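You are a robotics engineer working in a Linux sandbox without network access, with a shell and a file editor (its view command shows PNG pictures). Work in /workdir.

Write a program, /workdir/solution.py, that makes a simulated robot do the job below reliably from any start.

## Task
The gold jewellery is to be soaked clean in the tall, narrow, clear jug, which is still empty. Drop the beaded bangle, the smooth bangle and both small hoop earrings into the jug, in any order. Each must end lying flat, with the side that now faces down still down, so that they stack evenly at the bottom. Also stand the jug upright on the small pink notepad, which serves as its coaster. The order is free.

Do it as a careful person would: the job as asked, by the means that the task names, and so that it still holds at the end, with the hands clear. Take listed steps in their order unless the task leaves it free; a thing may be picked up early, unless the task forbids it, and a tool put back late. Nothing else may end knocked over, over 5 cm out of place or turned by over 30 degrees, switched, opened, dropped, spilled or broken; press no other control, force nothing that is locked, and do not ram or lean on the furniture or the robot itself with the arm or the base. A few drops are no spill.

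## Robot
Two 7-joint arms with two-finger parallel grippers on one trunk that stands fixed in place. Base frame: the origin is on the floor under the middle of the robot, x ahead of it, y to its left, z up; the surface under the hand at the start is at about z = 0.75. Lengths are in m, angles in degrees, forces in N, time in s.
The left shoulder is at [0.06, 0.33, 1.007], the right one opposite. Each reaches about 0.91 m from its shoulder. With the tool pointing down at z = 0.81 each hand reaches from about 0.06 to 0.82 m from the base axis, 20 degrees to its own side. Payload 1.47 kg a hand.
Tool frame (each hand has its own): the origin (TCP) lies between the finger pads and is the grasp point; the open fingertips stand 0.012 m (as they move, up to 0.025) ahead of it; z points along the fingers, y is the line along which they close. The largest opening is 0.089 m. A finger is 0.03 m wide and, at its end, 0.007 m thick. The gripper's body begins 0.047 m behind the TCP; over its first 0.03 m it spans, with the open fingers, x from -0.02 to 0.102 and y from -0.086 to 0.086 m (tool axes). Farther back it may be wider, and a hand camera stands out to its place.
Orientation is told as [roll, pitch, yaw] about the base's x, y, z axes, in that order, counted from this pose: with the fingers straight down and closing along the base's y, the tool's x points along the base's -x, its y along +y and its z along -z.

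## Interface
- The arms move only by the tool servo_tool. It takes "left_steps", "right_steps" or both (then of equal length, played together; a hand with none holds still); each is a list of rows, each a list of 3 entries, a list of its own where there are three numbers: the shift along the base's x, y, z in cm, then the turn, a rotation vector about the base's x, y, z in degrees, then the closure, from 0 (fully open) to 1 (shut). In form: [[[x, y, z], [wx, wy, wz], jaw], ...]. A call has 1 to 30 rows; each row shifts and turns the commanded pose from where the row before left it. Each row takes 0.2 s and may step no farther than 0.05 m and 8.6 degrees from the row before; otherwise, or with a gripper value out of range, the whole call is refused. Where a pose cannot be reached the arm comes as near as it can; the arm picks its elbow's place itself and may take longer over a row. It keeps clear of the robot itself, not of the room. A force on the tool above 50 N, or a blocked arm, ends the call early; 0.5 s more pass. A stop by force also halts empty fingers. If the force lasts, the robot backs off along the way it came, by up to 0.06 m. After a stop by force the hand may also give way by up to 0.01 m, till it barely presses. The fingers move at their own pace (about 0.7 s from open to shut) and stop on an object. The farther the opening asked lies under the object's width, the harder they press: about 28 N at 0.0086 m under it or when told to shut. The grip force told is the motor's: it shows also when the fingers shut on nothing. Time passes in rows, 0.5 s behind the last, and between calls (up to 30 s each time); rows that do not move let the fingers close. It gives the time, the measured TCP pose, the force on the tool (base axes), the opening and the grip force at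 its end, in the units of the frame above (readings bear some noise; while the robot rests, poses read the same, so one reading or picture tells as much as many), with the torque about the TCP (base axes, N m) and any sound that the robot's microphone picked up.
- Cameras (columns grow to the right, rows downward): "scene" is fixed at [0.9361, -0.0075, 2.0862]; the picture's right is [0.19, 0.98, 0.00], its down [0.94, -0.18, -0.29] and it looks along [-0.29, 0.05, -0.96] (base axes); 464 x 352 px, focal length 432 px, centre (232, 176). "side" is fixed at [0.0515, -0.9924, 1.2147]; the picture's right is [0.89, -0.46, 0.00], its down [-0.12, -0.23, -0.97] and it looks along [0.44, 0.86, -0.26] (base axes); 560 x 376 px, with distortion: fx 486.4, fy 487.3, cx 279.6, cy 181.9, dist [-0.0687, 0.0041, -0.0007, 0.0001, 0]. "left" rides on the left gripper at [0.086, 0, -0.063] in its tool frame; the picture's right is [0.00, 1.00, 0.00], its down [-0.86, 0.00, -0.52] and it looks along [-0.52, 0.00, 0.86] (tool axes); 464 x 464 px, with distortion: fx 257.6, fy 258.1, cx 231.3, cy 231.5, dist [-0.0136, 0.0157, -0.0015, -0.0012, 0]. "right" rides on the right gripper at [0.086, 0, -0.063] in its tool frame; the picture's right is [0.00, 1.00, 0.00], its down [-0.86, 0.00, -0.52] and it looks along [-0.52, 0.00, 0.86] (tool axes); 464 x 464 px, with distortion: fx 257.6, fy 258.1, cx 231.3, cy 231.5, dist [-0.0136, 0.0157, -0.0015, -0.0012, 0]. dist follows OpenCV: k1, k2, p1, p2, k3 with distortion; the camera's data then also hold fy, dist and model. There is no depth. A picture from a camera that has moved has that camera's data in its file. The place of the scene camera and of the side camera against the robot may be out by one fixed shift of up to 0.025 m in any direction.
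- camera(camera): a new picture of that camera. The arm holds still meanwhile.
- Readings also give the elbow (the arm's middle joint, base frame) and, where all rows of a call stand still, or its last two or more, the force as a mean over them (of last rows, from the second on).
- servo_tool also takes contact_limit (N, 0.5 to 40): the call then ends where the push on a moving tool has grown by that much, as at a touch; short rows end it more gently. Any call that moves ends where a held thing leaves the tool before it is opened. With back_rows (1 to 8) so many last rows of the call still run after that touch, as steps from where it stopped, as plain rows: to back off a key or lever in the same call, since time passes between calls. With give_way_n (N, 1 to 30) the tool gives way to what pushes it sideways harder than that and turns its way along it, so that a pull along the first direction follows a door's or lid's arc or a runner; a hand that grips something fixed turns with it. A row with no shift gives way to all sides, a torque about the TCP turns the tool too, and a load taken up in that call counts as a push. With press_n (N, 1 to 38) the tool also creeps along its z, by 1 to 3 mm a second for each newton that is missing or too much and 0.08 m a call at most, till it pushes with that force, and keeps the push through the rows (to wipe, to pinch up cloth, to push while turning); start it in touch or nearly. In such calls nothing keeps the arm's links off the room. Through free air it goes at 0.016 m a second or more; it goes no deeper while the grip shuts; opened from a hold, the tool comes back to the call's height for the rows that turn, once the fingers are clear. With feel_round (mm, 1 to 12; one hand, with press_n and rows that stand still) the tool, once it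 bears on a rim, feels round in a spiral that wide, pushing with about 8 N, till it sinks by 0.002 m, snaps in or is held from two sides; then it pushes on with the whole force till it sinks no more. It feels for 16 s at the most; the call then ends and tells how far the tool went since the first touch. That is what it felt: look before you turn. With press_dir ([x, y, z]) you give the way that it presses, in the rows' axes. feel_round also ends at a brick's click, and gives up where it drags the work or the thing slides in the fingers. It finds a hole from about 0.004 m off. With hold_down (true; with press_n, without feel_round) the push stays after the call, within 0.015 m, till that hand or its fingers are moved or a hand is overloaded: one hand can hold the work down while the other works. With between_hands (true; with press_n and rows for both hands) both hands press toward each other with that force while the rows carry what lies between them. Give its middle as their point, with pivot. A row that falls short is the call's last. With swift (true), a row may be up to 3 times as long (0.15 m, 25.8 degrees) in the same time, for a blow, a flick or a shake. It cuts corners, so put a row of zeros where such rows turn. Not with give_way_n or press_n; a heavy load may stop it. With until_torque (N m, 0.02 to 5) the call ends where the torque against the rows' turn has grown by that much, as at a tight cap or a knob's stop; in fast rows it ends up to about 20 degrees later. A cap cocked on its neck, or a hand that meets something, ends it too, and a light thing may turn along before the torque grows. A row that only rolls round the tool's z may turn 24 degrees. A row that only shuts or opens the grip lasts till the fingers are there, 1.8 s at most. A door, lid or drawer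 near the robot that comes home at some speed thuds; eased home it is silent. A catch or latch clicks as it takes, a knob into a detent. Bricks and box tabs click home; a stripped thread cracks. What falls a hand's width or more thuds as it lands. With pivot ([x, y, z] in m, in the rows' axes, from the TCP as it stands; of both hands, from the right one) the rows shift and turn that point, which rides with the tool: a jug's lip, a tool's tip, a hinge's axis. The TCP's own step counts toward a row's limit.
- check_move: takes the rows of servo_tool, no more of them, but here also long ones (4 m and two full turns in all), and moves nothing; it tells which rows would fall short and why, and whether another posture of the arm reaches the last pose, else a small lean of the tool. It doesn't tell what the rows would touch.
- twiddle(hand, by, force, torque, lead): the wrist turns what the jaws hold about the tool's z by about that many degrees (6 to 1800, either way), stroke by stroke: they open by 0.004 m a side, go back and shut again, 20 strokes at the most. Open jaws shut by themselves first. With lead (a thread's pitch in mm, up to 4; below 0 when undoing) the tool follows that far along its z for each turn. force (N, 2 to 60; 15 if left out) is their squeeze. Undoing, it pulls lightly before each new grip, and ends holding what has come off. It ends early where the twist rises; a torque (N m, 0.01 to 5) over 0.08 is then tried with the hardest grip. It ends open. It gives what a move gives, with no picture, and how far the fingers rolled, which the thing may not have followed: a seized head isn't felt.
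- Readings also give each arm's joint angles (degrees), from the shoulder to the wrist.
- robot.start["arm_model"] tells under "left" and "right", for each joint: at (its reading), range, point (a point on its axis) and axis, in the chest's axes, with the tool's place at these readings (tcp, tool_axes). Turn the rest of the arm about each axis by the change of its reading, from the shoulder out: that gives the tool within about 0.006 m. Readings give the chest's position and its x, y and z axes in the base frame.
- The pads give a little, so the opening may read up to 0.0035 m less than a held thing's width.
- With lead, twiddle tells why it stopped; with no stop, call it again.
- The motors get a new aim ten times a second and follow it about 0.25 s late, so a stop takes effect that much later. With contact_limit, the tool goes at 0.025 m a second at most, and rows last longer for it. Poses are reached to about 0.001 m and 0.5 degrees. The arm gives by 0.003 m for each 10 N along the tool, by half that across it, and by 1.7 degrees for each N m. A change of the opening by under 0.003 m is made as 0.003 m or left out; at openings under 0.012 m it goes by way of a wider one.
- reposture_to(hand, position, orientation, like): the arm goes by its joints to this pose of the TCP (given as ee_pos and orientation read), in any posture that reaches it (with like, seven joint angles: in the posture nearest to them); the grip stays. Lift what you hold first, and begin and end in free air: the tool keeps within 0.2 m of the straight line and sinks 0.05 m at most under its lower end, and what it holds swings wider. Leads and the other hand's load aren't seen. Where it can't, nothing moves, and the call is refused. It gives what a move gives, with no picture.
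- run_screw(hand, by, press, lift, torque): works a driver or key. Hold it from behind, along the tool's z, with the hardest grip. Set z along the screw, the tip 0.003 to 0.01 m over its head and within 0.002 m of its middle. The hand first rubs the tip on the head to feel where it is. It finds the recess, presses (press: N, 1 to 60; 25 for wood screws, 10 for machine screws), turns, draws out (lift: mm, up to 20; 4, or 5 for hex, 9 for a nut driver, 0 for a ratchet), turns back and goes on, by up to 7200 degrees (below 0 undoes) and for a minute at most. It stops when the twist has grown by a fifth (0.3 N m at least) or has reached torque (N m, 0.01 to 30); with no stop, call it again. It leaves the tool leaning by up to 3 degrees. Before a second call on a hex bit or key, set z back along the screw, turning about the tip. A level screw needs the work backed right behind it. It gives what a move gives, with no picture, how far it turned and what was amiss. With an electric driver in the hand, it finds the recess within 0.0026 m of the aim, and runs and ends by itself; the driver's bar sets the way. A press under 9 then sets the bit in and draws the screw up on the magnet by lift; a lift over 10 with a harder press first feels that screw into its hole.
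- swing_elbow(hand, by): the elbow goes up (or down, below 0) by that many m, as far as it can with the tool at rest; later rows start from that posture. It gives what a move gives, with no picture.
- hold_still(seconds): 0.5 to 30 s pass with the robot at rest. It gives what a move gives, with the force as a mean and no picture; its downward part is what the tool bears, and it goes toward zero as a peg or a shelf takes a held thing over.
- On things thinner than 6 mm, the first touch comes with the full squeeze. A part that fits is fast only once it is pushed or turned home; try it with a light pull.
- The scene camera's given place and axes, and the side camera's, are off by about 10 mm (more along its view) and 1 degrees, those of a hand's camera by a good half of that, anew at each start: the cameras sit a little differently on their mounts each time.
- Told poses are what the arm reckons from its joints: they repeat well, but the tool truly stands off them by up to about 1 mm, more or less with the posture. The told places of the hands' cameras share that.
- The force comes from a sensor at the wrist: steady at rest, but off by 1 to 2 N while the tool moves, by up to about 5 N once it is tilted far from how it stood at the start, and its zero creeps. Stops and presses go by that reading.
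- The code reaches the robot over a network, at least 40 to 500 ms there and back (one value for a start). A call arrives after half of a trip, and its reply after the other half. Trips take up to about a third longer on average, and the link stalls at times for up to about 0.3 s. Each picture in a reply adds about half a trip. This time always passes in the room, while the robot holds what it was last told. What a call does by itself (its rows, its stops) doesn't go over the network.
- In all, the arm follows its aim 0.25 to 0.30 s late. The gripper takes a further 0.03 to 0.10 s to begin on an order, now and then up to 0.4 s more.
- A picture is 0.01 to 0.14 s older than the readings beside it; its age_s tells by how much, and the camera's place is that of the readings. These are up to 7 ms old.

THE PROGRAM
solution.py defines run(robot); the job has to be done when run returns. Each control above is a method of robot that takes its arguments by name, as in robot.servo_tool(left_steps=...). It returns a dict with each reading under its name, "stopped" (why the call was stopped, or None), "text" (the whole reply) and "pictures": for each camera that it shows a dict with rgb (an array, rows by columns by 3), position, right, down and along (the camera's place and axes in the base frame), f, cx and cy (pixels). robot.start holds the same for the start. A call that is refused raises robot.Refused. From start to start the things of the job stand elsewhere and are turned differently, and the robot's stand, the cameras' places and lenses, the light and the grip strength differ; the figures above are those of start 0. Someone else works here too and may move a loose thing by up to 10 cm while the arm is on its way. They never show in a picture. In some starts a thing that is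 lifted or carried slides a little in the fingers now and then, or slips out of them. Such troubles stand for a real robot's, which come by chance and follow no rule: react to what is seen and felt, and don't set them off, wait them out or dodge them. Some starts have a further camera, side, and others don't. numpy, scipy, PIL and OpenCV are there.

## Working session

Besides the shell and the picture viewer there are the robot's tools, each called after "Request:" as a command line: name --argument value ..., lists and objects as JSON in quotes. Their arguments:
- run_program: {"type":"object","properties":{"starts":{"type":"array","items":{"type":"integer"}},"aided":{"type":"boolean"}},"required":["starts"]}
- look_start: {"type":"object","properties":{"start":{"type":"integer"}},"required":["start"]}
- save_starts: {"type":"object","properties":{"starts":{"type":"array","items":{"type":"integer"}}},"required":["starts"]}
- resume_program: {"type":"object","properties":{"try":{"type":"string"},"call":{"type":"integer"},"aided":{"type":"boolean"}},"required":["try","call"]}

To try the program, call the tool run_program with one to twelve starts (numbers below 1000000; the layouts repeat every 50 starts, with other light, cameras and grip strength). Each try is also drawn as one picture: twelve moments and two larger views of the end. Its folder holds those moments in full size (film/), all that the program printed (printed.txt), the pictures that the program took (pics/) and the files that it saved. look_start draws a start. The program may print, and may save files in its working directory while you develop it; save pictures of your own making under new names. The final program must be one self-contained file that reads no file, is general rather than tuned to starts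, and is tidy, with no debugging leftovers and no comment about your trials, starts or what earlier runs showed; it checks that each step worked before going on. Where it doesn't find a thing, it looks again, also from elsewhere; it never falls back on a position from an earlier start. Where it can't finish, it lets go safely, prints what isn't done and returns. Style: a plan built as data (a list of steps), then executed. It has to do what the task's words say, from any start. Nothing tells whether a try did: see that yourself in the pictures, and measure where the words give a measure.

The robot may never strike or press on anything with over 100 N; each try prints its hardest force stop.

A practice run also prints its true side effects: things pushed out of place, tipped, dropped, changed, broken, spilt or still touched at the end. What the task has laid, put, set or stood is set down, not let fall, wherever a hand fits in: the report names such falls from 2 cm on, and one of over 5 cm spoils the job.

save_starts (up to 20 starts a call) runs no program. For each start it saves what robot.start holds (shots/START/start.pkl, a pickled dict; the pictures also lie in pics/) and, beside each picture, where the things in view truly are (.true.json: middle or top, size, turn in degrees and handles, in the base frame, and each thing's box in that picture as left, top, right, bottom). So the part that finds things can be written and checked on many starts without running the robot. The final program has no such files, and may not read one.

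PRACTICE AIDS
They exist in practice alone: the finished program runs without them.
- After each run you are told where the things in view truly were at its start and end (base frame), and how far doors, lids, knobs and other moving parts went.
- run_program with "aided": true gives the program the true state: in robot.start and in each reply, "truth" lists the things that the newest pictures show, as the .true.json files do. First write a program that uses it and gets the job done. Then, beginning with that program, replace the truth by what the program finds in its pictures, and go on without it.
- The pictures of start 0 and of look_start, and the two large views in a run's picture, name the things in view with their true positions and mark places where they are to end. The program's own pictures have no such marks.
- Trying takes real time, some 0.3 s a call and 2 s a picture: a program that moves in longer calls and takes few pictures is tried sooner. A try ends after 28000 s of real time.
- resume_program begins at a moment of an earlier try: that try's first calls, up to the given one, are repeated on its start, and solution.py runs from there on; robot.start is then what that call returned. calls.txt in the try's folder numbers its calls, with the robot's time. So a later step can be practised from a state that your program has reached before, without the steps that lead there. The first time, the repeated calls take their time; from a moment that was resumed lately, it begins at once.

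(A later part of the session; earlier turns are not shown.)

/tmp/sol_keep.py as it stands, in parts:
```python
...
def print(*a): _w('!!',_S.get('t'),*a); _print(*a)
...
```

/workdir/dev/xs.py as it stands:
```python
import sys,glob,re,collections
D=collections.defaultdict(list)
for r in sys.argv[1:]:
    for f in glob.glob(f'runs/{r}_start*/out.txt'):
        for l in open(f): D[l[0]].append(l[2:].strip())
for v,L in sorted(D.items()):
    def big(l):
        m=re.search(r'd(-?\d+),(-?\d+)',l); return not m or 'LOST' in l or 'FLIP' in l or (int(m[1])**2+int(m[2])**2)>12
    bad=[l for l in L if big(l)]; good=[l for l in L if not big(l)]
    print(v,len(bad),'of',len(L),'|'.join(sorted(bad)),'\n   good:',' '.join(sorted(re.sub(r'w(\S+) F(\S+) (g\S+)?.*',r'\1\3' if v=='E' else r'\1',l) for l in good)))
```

Request:
run_program --starts '[53,103,0,100]' --aided true

```text
start 53: the program ran to its end; ended at 741 s after 511 calls; force stops 0; side effects: none; picture: runs/035_start53/film.png
truly, at the start (base frame, m): beaded bangle middle [0.643, 0.194, 0.755], turned -79.0 degrees; jug top [0.603, -0.183, 0.758], turned -61.0 degrees; plain bangle middle [0.455, 0.276, 0.753], turned -67.0 degrees; hoop earring middle [0.64, 0.279, 0.752], turned 3.0 degrees; hoop earring middle [0.651, 0.077, 0.752], turned -30.0 degrees; water jug middle [0.615, -0.204, 0.855], turned -61.0 degrees; spiral notepad middle [0.891, -0.147, 0.754], turned 12.0 degrees; trinket dish middle [0.693, 0.365, 0.759], turned 0.0 degrees; notebook cover middle [0.54, -0.473, 0.757], turned to 0.0 degrees (shut 178.0, open 0.0)
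truly, at the end (base frame, m): beaded bangle middle [0.499, 0.02, 0.757], turned -167.0 degrees; jug top [0.603, -0.183, 0.758], turned -61.0 degrees; plain bangle middle [0.455, 0.276, 0.753], turned -67.0 degrees; hoop earring middle [0.64, 0.279, 0.752], turned 3.0 degrees; hoop earring middle [0.651, 0.077, 0.752], turned -30.0 degrees; water jug middle [0.615, -0.204, 0.855], turned -61.0 degrees; spiral notepad middle [0.891, -0.147, 0.754], turned 12.0 degrees; ribbon marker middle [0.405, -0.546, 0.733]; scented candle middle [0.818, 0.247, 0.806], turned -40.0 degrees; notebook cover middle [0.54, -0.473, 0.757], turned to 0.0 degrees (shut 178.0, open 0.0); green pen middle [0.563, -0.564, 0.763], turned -1.0 degrees
truly, parts that move: notebook cover turns from 178 (shut) to 0 (open) degrees: 0 at the start, 0 to 0 on the way, 0 at the end

start 103: the program ran to its end; ended at 726 s after 554 calls; force stops 0; side effects: none; picture: runs/035_start103/film.png
truly, at the start (base frame, m): beaded bangle middle [0.643, 0.194, 0.755], turned -79.0 degrees; jug top [0.603, -0.183, 0.758], turned -61.0 degrees; plain bangle middle [0.455, 0.276, 0.753], turned -67.0 degrees; hoop earring middle [0.64, 0.279, 0.752], turned 3.0 degrees; hoop earring middle [0.651, 0.077, 0.752], turned -30.0 degrees; water jug middle [0.615, -0.204, 0.855], turned -61.0 degrees; spiral notepad middle [0.891, -0.147, 0.754], turned 12.0 degrees; trinket dish middle [0.693, 0.365, 0.759], turned 0.0 degrees
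truly, at the end (base frame, m): beaded bangle middle [0.5, 0.02, 0.758], turned -62.0 degrees; jug top [0.603, -0.183, 0.758], turned -61.0 degrees; plain bangle middle [0.455, 0.276, 0.753], turned -67.0 degrees; hoop earring middle [0.64, 0.279, 0.752], turned 3.0 degrees; hoop earring middle [0.651, 0.077, 0.752], turned -30.0 degrees; water jug middle [0.615, -0.204, 0.855], turned -61.0 degrees; spiral notepad middle [0.891, -0.147, 0.754], turned 12.0 degrees; ribbon marker middle [0.405, -0.546, 0.733]; scented candle middle [0.818, 0.247, 0.806], turned -40.0 degrees; notebook cover middle [0.54, -0.473, 0.757], turned to 0.0 degrees (shut 178.0, open 0.0); green pen middle [0.563, -0.564, 0.763], turned -1.0 degrees
truly, parts that move: notebook cover turns from 178 (shut) to 0 (open) degrees: 0 at the start, 0 to 0 on the way, 0 at the end

start 0: the program crashed; ended at 288 s after 210 calls; force stops 1, the hardest at 62 N; side effects: hoop on the floor; jug is still touched; picture: runs/035_start0/film.png
truly, at the start (base frame, m): beaded bangle middle [0.637, 0.208, 0.755], turned -100.0 degrees; jug top [0.65, -0.118, 0.758], turned 5.0 degrees; plain bangle middle [0.425, 0.279, 0.753], turned -108.0 degrees; hoop earring middle [0.507, 0.309, 0.752], turned 4.0 degrees; hoop earring middle [0.416, 0.135, 0.752], turned -126.0 degrees; water jug middle [0.674, -0.116, 0.855], turned 5.0 degrees; spiral notepad middle [0.914, -0.126, 0.754], turned 98.0 degrees; trinket dish middle [0.643, 0.365, 0.759], turned 0.0 degrees; notebook cover middle [0.49, -0.473, 0.757], turned to 0.0 degrees (shut 178.0, open 0.0)
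truly, at the end (base frame, m): beaded bangle middle [0.637, 0.208, 0.755], turned -100.0 degrees; jug top [0.65, -0.118, 0.758], turned 5.0 degrees; plain bangle middle [0.425, 0.279, 0.753], turned -108.0 degrees; hoop earring middle [0.561, -0.057, 0.752], turned -8.0 degrees; hoop earring middle [0.335, 0.262, 0.002], turned 77.0 degrees; water jug middle [0.674, -0.116, 0.855], turned 5.0 degrees; spiral notepad middle [0.914, -0.126, 0.754], turned 98.0 degrees; scented candle middle [0.768, 0.247, 0.806], turned -40.0 degrees; notebook cover middle [0.49, -0.473, 0.757], turned to 0.0 degrees (shut 178.0, open 0.0); ribbon marker middle [0.355, -0.546, 0.733]; green pen middle [0.513, -0.564, 0.763], turned -1.0 degrees; soft leather tie belt middle [0.807, -0.412, 0.768], its own corners [[0.794, -0.428, 0.779], [0.819, -0.397, 0.776], [0.812, -0.393, 0.754], [0.787, -0.423, 0.754]], 8% lying open; open notebook middle [0.49, -0.625, 0.755], turned 0.0 degrees; scented candle middle [0.865, 0.268, 0.8], turned -75.0 degrees; round tray middle [0.825, 0.288, 0.757], turned 0.0 degrees
truly, parts that move: notebook cover turns from 178 (shut) to 0 (open) degrees: 0 at the start, 0 to 0 on the way, 0 at the end
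Traceback (most recent call last):
  File "solution.py", line 1177, in run
    arm.opening=pick.opening; arm.swing(at_height(g,.95),axes); arm.follow([(g+.03*UP,axes),(g+.003*UP,axes)],pace=.045); arm.feel_to(g-.006*UP,3,.002)
                                                                ~~~~~~~~~~^^^^^^^^^^^^^^^^^^^^^^^^^^^^^^^^^^^^^^^^^^^^^^
  File "solution.py", line 187, in follow
    raise StepFailed(f'the {self.name} arm fell short: {stop or "out of reach"}')
<run_path>.StepFailed: the left arm fell short: stopped in row 5 (left hand): the force on the tool passed its limit at 62 N (the readings are from after the stop); the commanded pose is now the measured one

start 100: the program ran to its end; ended at 791 s after 595 calls; force stops 0; side effects: none; picture: runs/035_start100/film.png
truly, at the start (base frame, m): beaded bangle middle [0.637, 0.208, 0.755], turned -100.0 degrees; jug top [0.65, -0.118, 0.758], turned 5.0 degrees; plain bangle middle [0.425, 0.279, 0.753], turned -108.0 degrees; hoop earring middle [0.507, 0.309, 0.752], turned 4.0 degrees; hoop earring middle [0.416, 0.135, 0.752], turned -126.0 degrees; water jug middle [0.674, -0.116, 0.855], turned 5.0 degrees; spiral notepad middle [0.914, -0.126, 0.754], turned 98.0 degrees; trinket dish middle [0.643, 0.365, 0.759], turned 0.0 degrees; notebook cover middle [0.49, -0.473, 0.757], turned to 0.0 degrees (shut 178.0, open 0.0)
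truly, at the end (base frame, m): beaded bangle middle [0.637, 0.208, 0.755], turned -100.0 degrees; jug top [0.65, -0.118, 0.758], turned 5.0 degrees; plain bangle middle [0.425, 0.279, 0.753], turned -108.0 degrees; hoop earring middle [0.507, 0.309, 0.752], turned 4.0 degrees; hoop earring middle [0.453, -0.049, 0.752], turned -118.0 degrees; water jug middle [0.674, -0.116, 0.855], turned 5.0 degrees; spiral notepad middle [0.914, -0.126, 0.754], turned 98.0 degrees; scented candle middle [0.768, 0.247, 0.806], turned -40.0 degrees; notebook cover middle [0.49, -0.473, 0.757], turned to 0.0 degrees (shut 178.0, open 0.0); ribbon marker middle [0.355, -0.546, 0.733]; green pen middle [0.513, -0.564, 0.763], turned -1.0 degrees; trinket dish middle [0.643, 0.365, 0.759], turned 0.0 degrees; open notebook middle [0.49, -0.625, 0.755], turned 0.0 degrees
truly, parts that move: notebook cover turns from 178 (shut) to 0 (open) degrees: 0 at the start, 0 to 0 on the way, 0 at the end
```

```bash
cd /workdir; python3 dev/xs.py 035
```

```text
B 9 of 96 w72.0 F0.1 g-67 e-209 t0 d0,0 y0 LOST|w72.5 F1.5 g20 e5 t0 d-13,-14 y3|w74.1 F2.3 g-118 e5 t1 d14,5 y6|w74.7 F3.1 g-31 e5 t0 d-3,2 y5|w75.2 F2.0 g-122 e5 t0 d-18,-54 y-86 FLIP|w75.2 F2.8 g12 e6 t0 d2,-3 y4|w76.5 F2.2 g5 e5 t0 d-2,-10 y2|w76.7 F2.1 g-87 e5 t0 d-2,-17 y1|w76.7 F2.3 g-44 e6 t1 d-18,1 y0 
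   good: 72.0 72.0 72.0 72.0 72.0 72.0 72.0 72.5 72.7 72.9 73.2 73.5 73.5 73.5 73.6 73.6 74.0 74.0 74.1 74.1 74.1 74.1 74.1 74.1 74.3 74.5 74.5 74.5 74.7 74.7 74.7 75.2 75.2 75.5 75.5 75.5 75.5 75.5 75.5 75.7 75.7 75.9 75.9 75.9 75.9 75.9 76.0 76.0 76.0 76.0 76.0 76.4 76.4 76.4 76.4 76.4 76.5 76.5 76.7 76.7 76.7 76.7 76.7 76.7 76.7 76.7 76.7 76.7 76.7 76.7 76.7 76.7 76.7 76.8 76.8 76.8 76.8 76.8 76.8 76.8 76.8 76.8 76.8 76.8 76.8 76.8 76.8
E 68 of 68 slip|w32.0 F1.8 g-90 e1 t0 d0,13 y161 FLIP|w32.0 F1.8 g-90 e2 t0 d23,-1 y-132|w32.0 F2.1 g90 e2 t0 d1,-21 y-166 FLIP|w32.0 F2.2 g91 e2 t0 d-30,-41 y76|w32.0 F2.4 g90 e2 t0 d3,-66 y-4|w32.0 F2.5 g89 e2 t0 d42,-2 y-8 FLIP|w32.0 F2.6 g90 e2 t0 d-13,4 y103 FLIP|w32.0 F5.1 g-91 e2 t0 d2,84 y6|w33.9 F0.1 g48 e-200 t0 d0,0 y0 LOST|w34.8 F2.6 g77 e2 t0 d0,-10 y-142 FLIP|w34.9 F1.1 g104 e2 t0 d32,-68 y-61|w35.2 F1.7 g39 e2 t0 d85,-54 y37 FLIP|w35.2 F1.8 g5 e2 t0 d36,1 y0|w35.2 F1.9 g-138 e1 t0 d-79,2 y-69|w35.2 F2.0 g-35 e2 t0 d-47,66 y109 FLIP|w35.2 F2.0 g174 e2 t0 d-50,17 y58|w35.2 F2.1 g3 e2 t0 d95,-4 y-29|w35.2 F2.2 g40 e2 t0 d91,-6 y-16|w35.2 F2.3 g-134 e2 t0 d-54,26 y75 FLIP|w35.2 F2.3 g-179 e2 t0 d-27,-287 y-170|w35.2 F2.4 g-44 e2 t0 d89,42 y92|w35.2 F2.4 g139 e2 t0 d-29,-18 y-118 FLIP|w35.2 F2.4 g180 e2 t0 d-192,-16 y-34 FLIP|w35.2 F2.4 g35 e2 t0 d32,-27 y8|w35.2 F2.5 g-176 e2 t0 d-127,9 y-81|w35.2 F2.5 g-176 e2 t0 d-177,50 y125|w35.2 F2.6 g137 e2 t0 d27,3 y-145 FLIP|w35.2 F2.8 g74 e1 t0 d-27,-50 y53|w35.5 F1.7 g31 e2 t0 d25,-72 y-104 FLIP|w35.5 F2.4 g-49 e2 t0 d20,-1 y38 FLIP|w35.5 F2.5 g-29 e2 t0 d11,-4 y148 FLIP|w35.5 F2.5 g-32 e2 t0 d53,52 y-29|w35.5 F2.8 g-30 e2 t0 d6,24 y-58|w35.5 F2.8 g-48 e2 t0 d10,-3 y64 FLIP|w35.5 F2.9 g-10 e2 t0 d43,0 y-161|w35.5 F2.9 g-170 e2 t0 d-58,-4 y-76 FLIP|w35.5 F3.1 g129 e2 t0 d-9,-5 y109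 FLIP|w35.6 F2.1 g129 e1 t0 d0,-50 y-21 FLIP|w35.6 F2.4 g-110 e1 t0 d-16,16 y-23 FLIP|w35.6 F2.5 g-70 e1 t0 d7,33 y-87|w35.6 F2.7 g-50 e2 t0 d-4,31 y120 FLIP|w35.8 F1.8 g-161 e2 t0 d-30,-40 y-146|w35.8 F1.9 g128 e2 t0 d-8,-11 y103 FLIP|w35.8 F1.9 g129 e2 t0 d-5,-7 y138 FLIP|w35.8 F2.0 g-157 e2 t0 d-11,36 y156|w35.8 F2.0 g153 e2 t0 d-6,-121 y69 FLIP|w35.8 F2.0 g56 e2 t0 d-26,-61 y14|w35.8 F2.1 g-26 e2 t1 d-1,60 y-103|w35.8 F2.1 g165 e2 t0 d-65,-65 y-37 FLIP|w35.8 F2.2 g-166 e2 t0 d-41,12 y-2|w35.8 F2.2 g156 e2 t0 d-5,-46 y-141|w35.8 F2.3 g-165 e2 t0 d-34,-7 y175|w35.8 F2.3 g168 e2 t1 d-16,-47 y141 FLIP|w35.8 F2.6 g128 e2 t0 d-6,-37 y-46|w35.8 F2.7 g68 e1 t0 d-17,-52 y37|w35.8 F2.9 g65 e2 t0 d21,-59 y-44 FLIP|w35.8 F5.0 g62 e2 t0 d-8,-33 y56|w35.8 F5.1 g-54 e2 t0 d1,2 y148 FLIP|w35.8 F6.5 g24 e2 t0 d60,-35 y5|w36.0 F1.0 g63 e2 t0 d28,-68 y6 FLIP|w36.0 F2.8 g-61 e2 t0 d3,129 y-87 FLIP|w36.0 F2.9 g161 e2 t0 d24,27 y136|w36.0 F3.0 g116 e1 t0 d-19,-53 y12 FLIP|w36.0 F3.2 g-18 e2 t0 d17,38 y-115|w36.0 F3.3 g23 e2 t0 d12,-7 y-171 FLIP|w36.4 F3.0 g-61 e2 t0 d-1,4 y163 FLIP|w36.5 F2.9 g-61 e2 t0 d-33,42 y-13 
   good: 
```

```bash
cd /workdir; cat > dev/mj4.py <<'E'
import mujoco,numpy as np
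from scipy.spatial.transform import Rotation as Rot
def ring(kind):
    r,t,m,a={'h':(.0157,.0023,.004,np.linspace(37,323,7)),'p':(.0307,.0033,.02,np.arange(9)*45),'b':(.0332,.0054,.03,np.arange(9)*45)}[kind]
    a=np.radians(a); P=np.c_[np.cos(a),np.sin(a),0*a]*r
    return '<body><freejoint/>'+''.join(f'<geom type="capsule" size="{t}" fromto="{" ".join(map(str,np.r_[P[i],P[i+1]]))}" mass="{m/(len(a)-1)}"/>' for i in range(len(a)-1))+'</body>'
TH={'h':.0023,'p':.0033,'b':.0054}
def model(kinds,dt,solref,cone,floor,mu=.6,solimp='.9 .95 .001',condim=3):
    if floor=='box': fl='<geom type="box" size=".4 .8 .015" pos="0.1 .2 -.015"/>'
    else: fl='<geom type="cylinder" size=".056 .004" pos="0 0 -.004"/>'+''.join(f'<geom type="box" size=".002 .012 .1" pos="{.054*np.cos(a)} {.054*np.sin(a)} .1" euler="0 0 {np.degrees(a)}"/>' for a in np.arange(16)*np.pi/8)
    return mujoco.MjModel.from_xml_string(f'<mujoco><option timestep="{dt}" cone="{cone}" impratio="{10 if cone=="elliptic" else 1}" integrator="implicitfast"/><default><geom solref="{solref}" solimp="{solimp}" friction="{mu}" condim="{condim}"/></default><worldbody>{fl}{"".join(map(ring,kinds))}</worldbody></mujoco>')
def put(d,i,pos,yaw,tilt=(0,0),w=(0,0)):
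    d.qpos[7*i:7*i+3]=pos; d.qpos[7*i+3:7*i+7]=Rot.from_euler('zxy',[yaw,*tilt],degrees=True).as_quat()[[3,0,1,2]]; d.qvel[6*i:6*i+6]=[0,0,0,*w,0]
def state(d,i): return d.qpos[7*i:7*i+3].copy(),np.degrees(np.arccos(np.clip(Rot.from_quat(d.qpos[7*i+np.array([4,5,6,3])]).as_matrix()[2,2],-1,1)))
if __name__=='__main__':
  rng=np.random.default_rng(0)
  for dt,sr in [(.002,'.004 1'),(.002,'.006 1'),(.002,'.01 1'),(.001,'.004 1'),(.001,'.002 1'),(.004,'.008 1'),(.0025,'.005 1')]:
    for cone in ['elliptic','pyramidal']:
      line=f'{dt} {sr} {cone[:3]}'
      for fl in ['box','jug']:
        for k in 'hpb':
            m=model(k,dt,sr,cone,fl); R=[]
            for n in range(30):
                d=mujoco.MjData(m); put(d,0,[0,0,.21+TH[k]+rng.uniform(-.002,.002)],rng.uniform(0,360),rng.normal(size=2)*.5); mujoco.mj_step(m,d,int(1/dt)); p,t=state(d,0); R.append((np.hypot(*p[:2])*1000,t>90))
            R=np.array(R); line+=f' | {fl[0]}{k} wild {np.mean(R[:,0]>4):.2f} med {np.median(R[:,0]):.0f} flip {R[:,1].mean():.2f}'
      print(line)
E
python3 dev/mj4.py
```

```text
0.002 .004 1 ell | bh wild 0.00 med 0 flip 0.00 | bp wild 0.00 med 0 flip 0.00 | bb wild 0.00 med 0 flip 0.00 | jh wild 0.00 med 0 flip 0.00 | jp wild 0.00 med 0 flip 0.00 | jb wild 0.00 med 0 flip 0.00
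0.002 .004 1 pyr | bh wild 0.00 med 0 flip 0.00 | bp wild 0.00 med 0 flip 0.00 | bb wild 0.00 med 0 flip 0.00 | jh wild 0.00 med 0 flip 0.00 | jp wild 0.00 med 0 flip 0.00 | jb wild 0.00 med 0 flip 0.00
0.002 .006 1 ell | bh wild 0.00 med 0 flip 0.00 | bp wild 0.00 med 0 flip 0.00 | bb wild 0.00 med 0 flip 0.00 | jh wild 0.00 med 0 flip 0.00 | jp wild 0.00 med 0 flip 0.00 | jb wild 0.00 med 0 flip 0.00
0.002 .006 1 pyr | bh wild 0.00 med 0 flip 0.00 | bp wild 0.00 med 0 flip 0.00 | bb wild 0.00 med 0 flip 0.00 | jh wild 0.00 med 0 flip 0.00 | jp wild 0.00 med 0 flip 0.00 | jb wild 0.00 med 0 flip 0.00
0.002 .01 1 ell | bh wild 0.00 med 0 flip 0.00 | bp wild 0.00 med 0 flip 0.00 | bb wild 0.00 med 0 flip 0.00 | jh wild 0.17 med 0 flip 0.10 | jp wild 0.00 med 0 flip 0.00 | jb wild 0.00 med 0 flip 0.00
0.002 .01 1 pyr | bh wild 0.00 med 0 flip 0.00 | bp wild 0.00 med 0 flip 0.00 | bb wild 0.00 med 0 flip 0.00 | jh wild 0.20 med 1 flip 0.17 | jp wild 0.00 med 0 flip 0.00 | jb wild 0.00 med 0 flip 0.00
0.001 .004 1 ell | bh wild 0.00 med 0 flip 0.00 | bp wild 0.00 med 0 flip 0.00 | bb wild 0.00 med 0 flip 0.00 | jh wild 0.00 med 0 flip 0.00 | jp wild 0.00 med 0 flip 0.00 | jb wild 0.00 med 0 flip 0.00
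0.001 .004 1 pyr | bh wild 0.00 med 0 flip 0.00 | bp wild 0.00 med 0 flip 0.00 | bb wild 0.00 med 0 flip 0.00 | jh wild 0.00 med 0 flip 0.00 | jp wild 0.00 med 0 flip 0.00 | jb wild 0.00 med 0 flip 0.00
0.001 .002 1 ell | bh wild 0.00 med 0 flip 0.00 | bp wild 0.00 med 0 flip 0.00 | bb wild 0.00 med 0 flip 0.00 | jh wild 0.00 med 0 flip 0.00 | jp wild 0.00 med 0 flip 0.00 | jb wild 0.00 med 0 flip 0.00
0.001 .002 1 pyr | bh wild 0.03 med 0 flip 0.00 | bp wild 0.00 med 0 flip 0.00 | bb wild 0.00 med 0 flip 0.00 | jh wild 0.00 med 0 flip 0.00 | jp wild 0.00 med 0 flip 0.00 | jb wild 0.00 med 0 flip 0.00
0.004 .008 1 ell | bh wild 0.00 med 0 flip 0.00 | bp wild 0.00 med 0 flip 0.00 | bb wild 0.00 med 0 flip 0.00 | jh wild 0.00 med 0 flip 0.00 | jp wild 0.00 med 0 flip 0.00 | jb wild 0.00 med 0 flip 0.00
0.004 .008 1 pyr | bh wild 0.00 med 0 flip 0.00 | bp wild 0.00 med 0 flip 0.00 | bb wild 0.00 med 0 flip 0.00 | jh wild 0.00 med 0 flip 0.00 | jp wild 0.00 med 0 flip 0.00 | jb wild 0.00 med 0 flip 0.00
0.0025 .005 1 ell | bh wild 0.00 med 0 flip 0.00 | bp wild 0.00 med 0 flip 0.00 | bb wild 0.00 med 0 flip 0.00 | jh wild 0.00 med 0 flip 0.00 | jp wild 0.00 med 0 flip 0.00 | jb wild 0.00 med 0 flip 0.00
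0.0025 .005 1 pyr | bh wild 0.00 med 0 flip 0.00 | bp wild 0.00 med 0 flip 0.00 | bb wild 0.00 med 0 flip 0.00 | jh wild 0.00 med 0 flip 0.00 | jp wild 0.00 med 0 flip 0.00 | jb wild 0.00 med 0 flip 0.00
```

```bash
cd /workdir; cat build.sh; wc -l src/*.py dev/*.py; cat src/a_base.py
```

```text
#!/bin/bash
cd /workdir; cat src/a_base.py src/b_vision.py src/c_task.py "$@" > solution.py; python3 -c "import ast;ast.parse(open('solution.py').read())" && wc -l solution.py
   224 src/a_base.py
   356 src/b_vision.py
   574 src/c_task.py
    40 dev/drop.py
    61 dev/drop2.py
    25 dev/e1.py
    14 dev/e10.py
    10 dev/e11.py
    12 dev/e12.py
    12 dev/e13.py
    11 dev/e14.py
    26 dev/e15.py
     9 dev/e16.py
    23 dev/e17.py
    20 dev/e2.py
    14 dev/e3.py
    41 dev/e4.py
    22 dev/e5.py
     8 dev/e6.py
     9 dev/e7.py
     7 dev/e8.py
     9 dev/e9.py
    19 dev/f1.py
    16 dev/f2.py
    29 dev/hull.py
    45 dev/jug1.py
    35 dev/jug2.py
    10 dev/lk.py
    19 dev/mj1.py
     7 dev/mj2.py
    21 dev/mj3.py
    26 dev/mj4.py
    22 dev/p1.py
    52 dev/t1.py
    51 dev/t2.py
    78 dev/trace.py
    19 dev/v1.py
    26 dev/v2.py
    24 dev/v3.py
    24 dev/v4.py
    22 dev/vis.py
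    52 dev/x_drop.py
    72 dev/xlib.py
    10 dev/xs.py
  2206 total
"""Drop two hoop earrings and two bangles flat into a jug, then stand the jug on a notepad.

The left arm carries the jewellery and the right arm carries the jug. Everything is found in
the pictures of the two hand cameras, whose mounts are calibrated on the way.
Lengths are in metres, angles in degrees and forces in newtons.
"""
import itertools
from dataclasses import dataclass, field

import cv2
import numpy as np
from scipy import ndimage
from scipy.optimize import least_squares
from scipy.spatial.transform import Rotation

TABLE = 0.75
UP = np.array([0.0, 0.0, 1.0])

# The robot.
OPEN = 0.0889
TOOL_DOWN = np.diag([-1.0, 1.0, -1.0])
CAMERA_AT = np.array([0.086, 0.0, -0.063])
WRIST_BEHIND, WRIST_ASIDE, WRIST_REACH = 0.247, 0.076, 0.642
ELBOW_OUT = {'left': 0.34, 'right': 0.55}
CLEAR_Z = 1.06


class StepFailed(Exception):
    """A step did not work; it may be tried again after a new look."""


# ---------------------------------------------------------------- geometry

def heading(angle):
    return np.array([np.cos(np.radians(angle)), np.sin(np.radians(angle)), 0.0])


def bearing(vector):
    return float(np.degrees(np.arctan2(vector[1], vector[0])))


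def wrap(angle):
    return (angle + 180.0) % 360.0 - 180.0


def apart(a, b):
    """Distance as seen from above."""
    return float(np.hypot(a[0] - b[0], a[1] - b[1]))


def at_height(point, z):
    return np.array([point[0], point[1], z])


def turn(vector):
    """Rotation matrix of a rotation vector in degrees."""
    return cv2.Rodrigues(np.radians(np.asarray(vector, float)))[0]


def turn_between(start, end):
    return Rotation.from_matrix(end @ start.T).as_rotvec(degrees=True)


def tool_axes(side, lean=0.0, toward=None):
    """Fingers down with the camera out to the bearing `side`, then leant toward a bearing."""
    toward = side if toward is None else toward
    return turn(lean * heading(toward - 90)) @ turn(side * UP) @ np.diag([1.0, -1.0, -1.0])


def tip_ahead(opening):
    """How far the fingertips stand ahead of the TCP; the fingers swing on links."""
    swing = 0.0355 - (OPEN - opening) / 2
    return float(np.sqrt(0.055 ** 2 - swing ** 2)) - 0.030


# ---------------------------------------------------------------- arms

class Arm:
    """One arm: its kinematics, its readings and its moves."""

    def __init__(self, robot, readings, name):
        self.robot, self.readings, self.name = robot, readings, name
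        self.outward = 1 if name == 'left' else -1
        model = robot.start['arm_model'][name]
        self.chest = np.array(robot.start['chest position'], float)
        self.joints_at = np.array(model['at'])
        self.points = np.array(model['point'])
        self.axes = np.array([np.divide(axis, np.linalg.norm(axis)) for axis in model['axis']])
        self.tcp = np.array(model['tcp'])
        self.tool = Rotation.from_matrix(np.array(model['tool_axes']).T).as_matrix()
        self.low, self.high = np.array(model['range']).T + [[6], [-6]]
        self.low[3] = 30
        self.shoulder = self.points[0] + self.chest
        self.opening = OPEN

    def read(self, key):
        return np.array(self.readings[f'{self.name}_{key}'], float)

    @property
    def position(self):
        return self.read('ee_pos')

    @property
    def orientation(self):
        return Rotation.from_euler('xyz', self.read('orientation'), degrees=True).as_matrix() @ TOOL_DOWN

    @property
    def width(self):
        return float(self.read('grip_width'))

    def bearing_of(self, point):
        return bearing(np.asarray(point)[:2] - self.shoulder[:2])

    def chain(self, joints):
        """Tool position and axes, and each joint's point and axis, at these joint angles."""
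        rotation, shift, points, axes = np.eye(3), self.chest, [], []
        for point, axis, angle in zip(self.points, self.axes, joints - self.joints_at):
            points.append(rotation @ point + shift)
            axes.append(rotation @ axis)
            rotation = rotation @ turn(axis * angle)
            shift = points[-1] - rotation @ point
        return rotation @ self.tcp + shift, rotation @ self.tool, np.array(points), np.array(axes)

    def posture(self, position, axes):
        """Joint angles for a pose, with the elbow up and tucked in, or None if out of reach."""
        to_shoulder = (self.shoulder - position) @ axes
        if np.hypot(np.hypot(*to_shoulder[:2]) - WRIST_ASIDE, to_shoulder[2] + WRIST_BEHIND) > WRIST_REACH:
            return None
        azimuth = self.bearing_of(position)
        roll = wrap(bearing(axes[:, 1]) + 90 - azimuth)
        joints = np.array([-azimuth * self.outward, 10, 0, 100, 0, 70, roll * self.outward])
        joints = np.clip(joints, self.low, self.high)
        for tucked in (False, True):
            for _ in range(30):
                reached, held, points, spins = self.chain(joints)
                elbow_over = points[3, 1] * self.outward - ELBOW_OUT[self.name]
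                error = np.r_[position - reached, 0.2 * np.radians(turn_between(held, axes)),
                              -elbow_over if tucked else -0.2 * np.radians(joints[2])]
                if np.abs(error).max() < 3e-4:
                    break
                slopes = np.zeros((7, 7))
                slopes[:3], slopes[3:6] = np.cross(spins, reached - points).T, 0.2 * spins.T
                if tucked:
                    slopes[6, :3] = np.cross(spins[:3], points[3] - points[:3])[:, 1] * self.outward
                else:
                    slopes[6, 2] = 0.2
                step = np.degrees(np.linalg.solve(slopes.T @ slopes + 1e-5 * np.eye(7), slopes.T @ error))
                joints = np.clip(joints + step / max(1, np.abs(step).max() / 25), self.low, self.high)
            else:
                return None
            if np.linalg.norm(points[4] - self.shoulder) > WRIST_REACH:
                return None
            if elbow_over < 1e-3:
                return joints
        return None

    def reaches(self, axes, *positions):
        return all(self.posture(position, axes) is not None for position in positions)

    def note(self, reply):
        self.readings.update(reply)
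        return reply['stopped']

    def play(self, rows, **options):
        """Run (shift, turn) rows at the present opening; gives the reason of a stop, if any."""
        closure = float(np.clip(1 - self.opening / OPEN, 0, 1))
        steps = [[(100 * shift).tolist(), spin.tolist(), closure] for shift, spin in rows]
        for first in range(0, len(steps), 30):
            stop = self.note(self.robot.servo_tool(**{f'{self.name}_steps': steps[first:first + 30]}, **options))
            if stop:
                return stop
        return None

    def rows_through(self, poses, pace, spin_pace=8.0):
        rows, (position, axes) = [], (self.position, self.orientation)
        for next_position, next_axes in poses:
            shift, spin = next_position - position, turn_between(axes, next_axes)
            count = int(np.ceil(max(np.linalg.norm(shift) / pace, np.linalg.norm(spin) / spin_pace, 1)))
            rows += [(shift / count, spin / count)] * count
            position, axes = next_position, next_axes
        return rows

    def follow(self, poses, pace=0.04):
        """Go in straight lines through poses."""
        stop = self.play(self.rows_through(poses, pace))
        if stop or np.linalg.norm(self.position - poses[-1][0]) > 0.012:
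            raise StepFailed(f'the {self.name} arm fell short: {stop or "out of reach"}')

    def go(self, position, axes=None, pace=0.04):
        self.follow([(position, self.orientation if axes is None else axes)], pace)

    def feel_to(self, position, limit, pace=0.004):
        """Go slowly toward a position; tells whether something was touched on the way."""
        return self.play(self.rows_through([(position, self.orientation)], pace), contact_limit=limit) is not None

    def rise(self, z=CLEAR_Z):
        if self.position[2] < z - 0.005:
            self.play(self.rows_through([(at_height(self.position, z), self.orientation)], 0.04))

    def swing(self, position, axes):
        """Go by the joints to a pose in free air."""
        joints = self.posture(position, axes)
        if joints is None:
            raise StepFailed(f'the {self.name} arm cannot reach {np.round(position, 2)}')
        angles = Rotation.from_matrix(axes @ TOOL_DOWN).as_euler('xyz', degrees=True)
        try:
            stop = self.note(self.robot.reposture_to(hand=self.name, position=position.tolist(),
                                                     orientation=angles.tolist(), like=joints.tolist()))
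        except self.robot.Refused as refusal:
            stop = str(refusal)
        if stop:
            raise StepFailed(f'the {self.name} arm fell short: {stop}')

    def jaws(self, opening):
        """Set the opening and give the width that is reached."""
        self.opening = opening
        self.play([(np.zeros(3), np.zeros(3))])
        return self.width

    def load(self):
        """The downward force on the tool at rest."""
        self.note(self.robot.hold_still(seconds=0.5))
        return -float(self.read('contact_force')[2])
```

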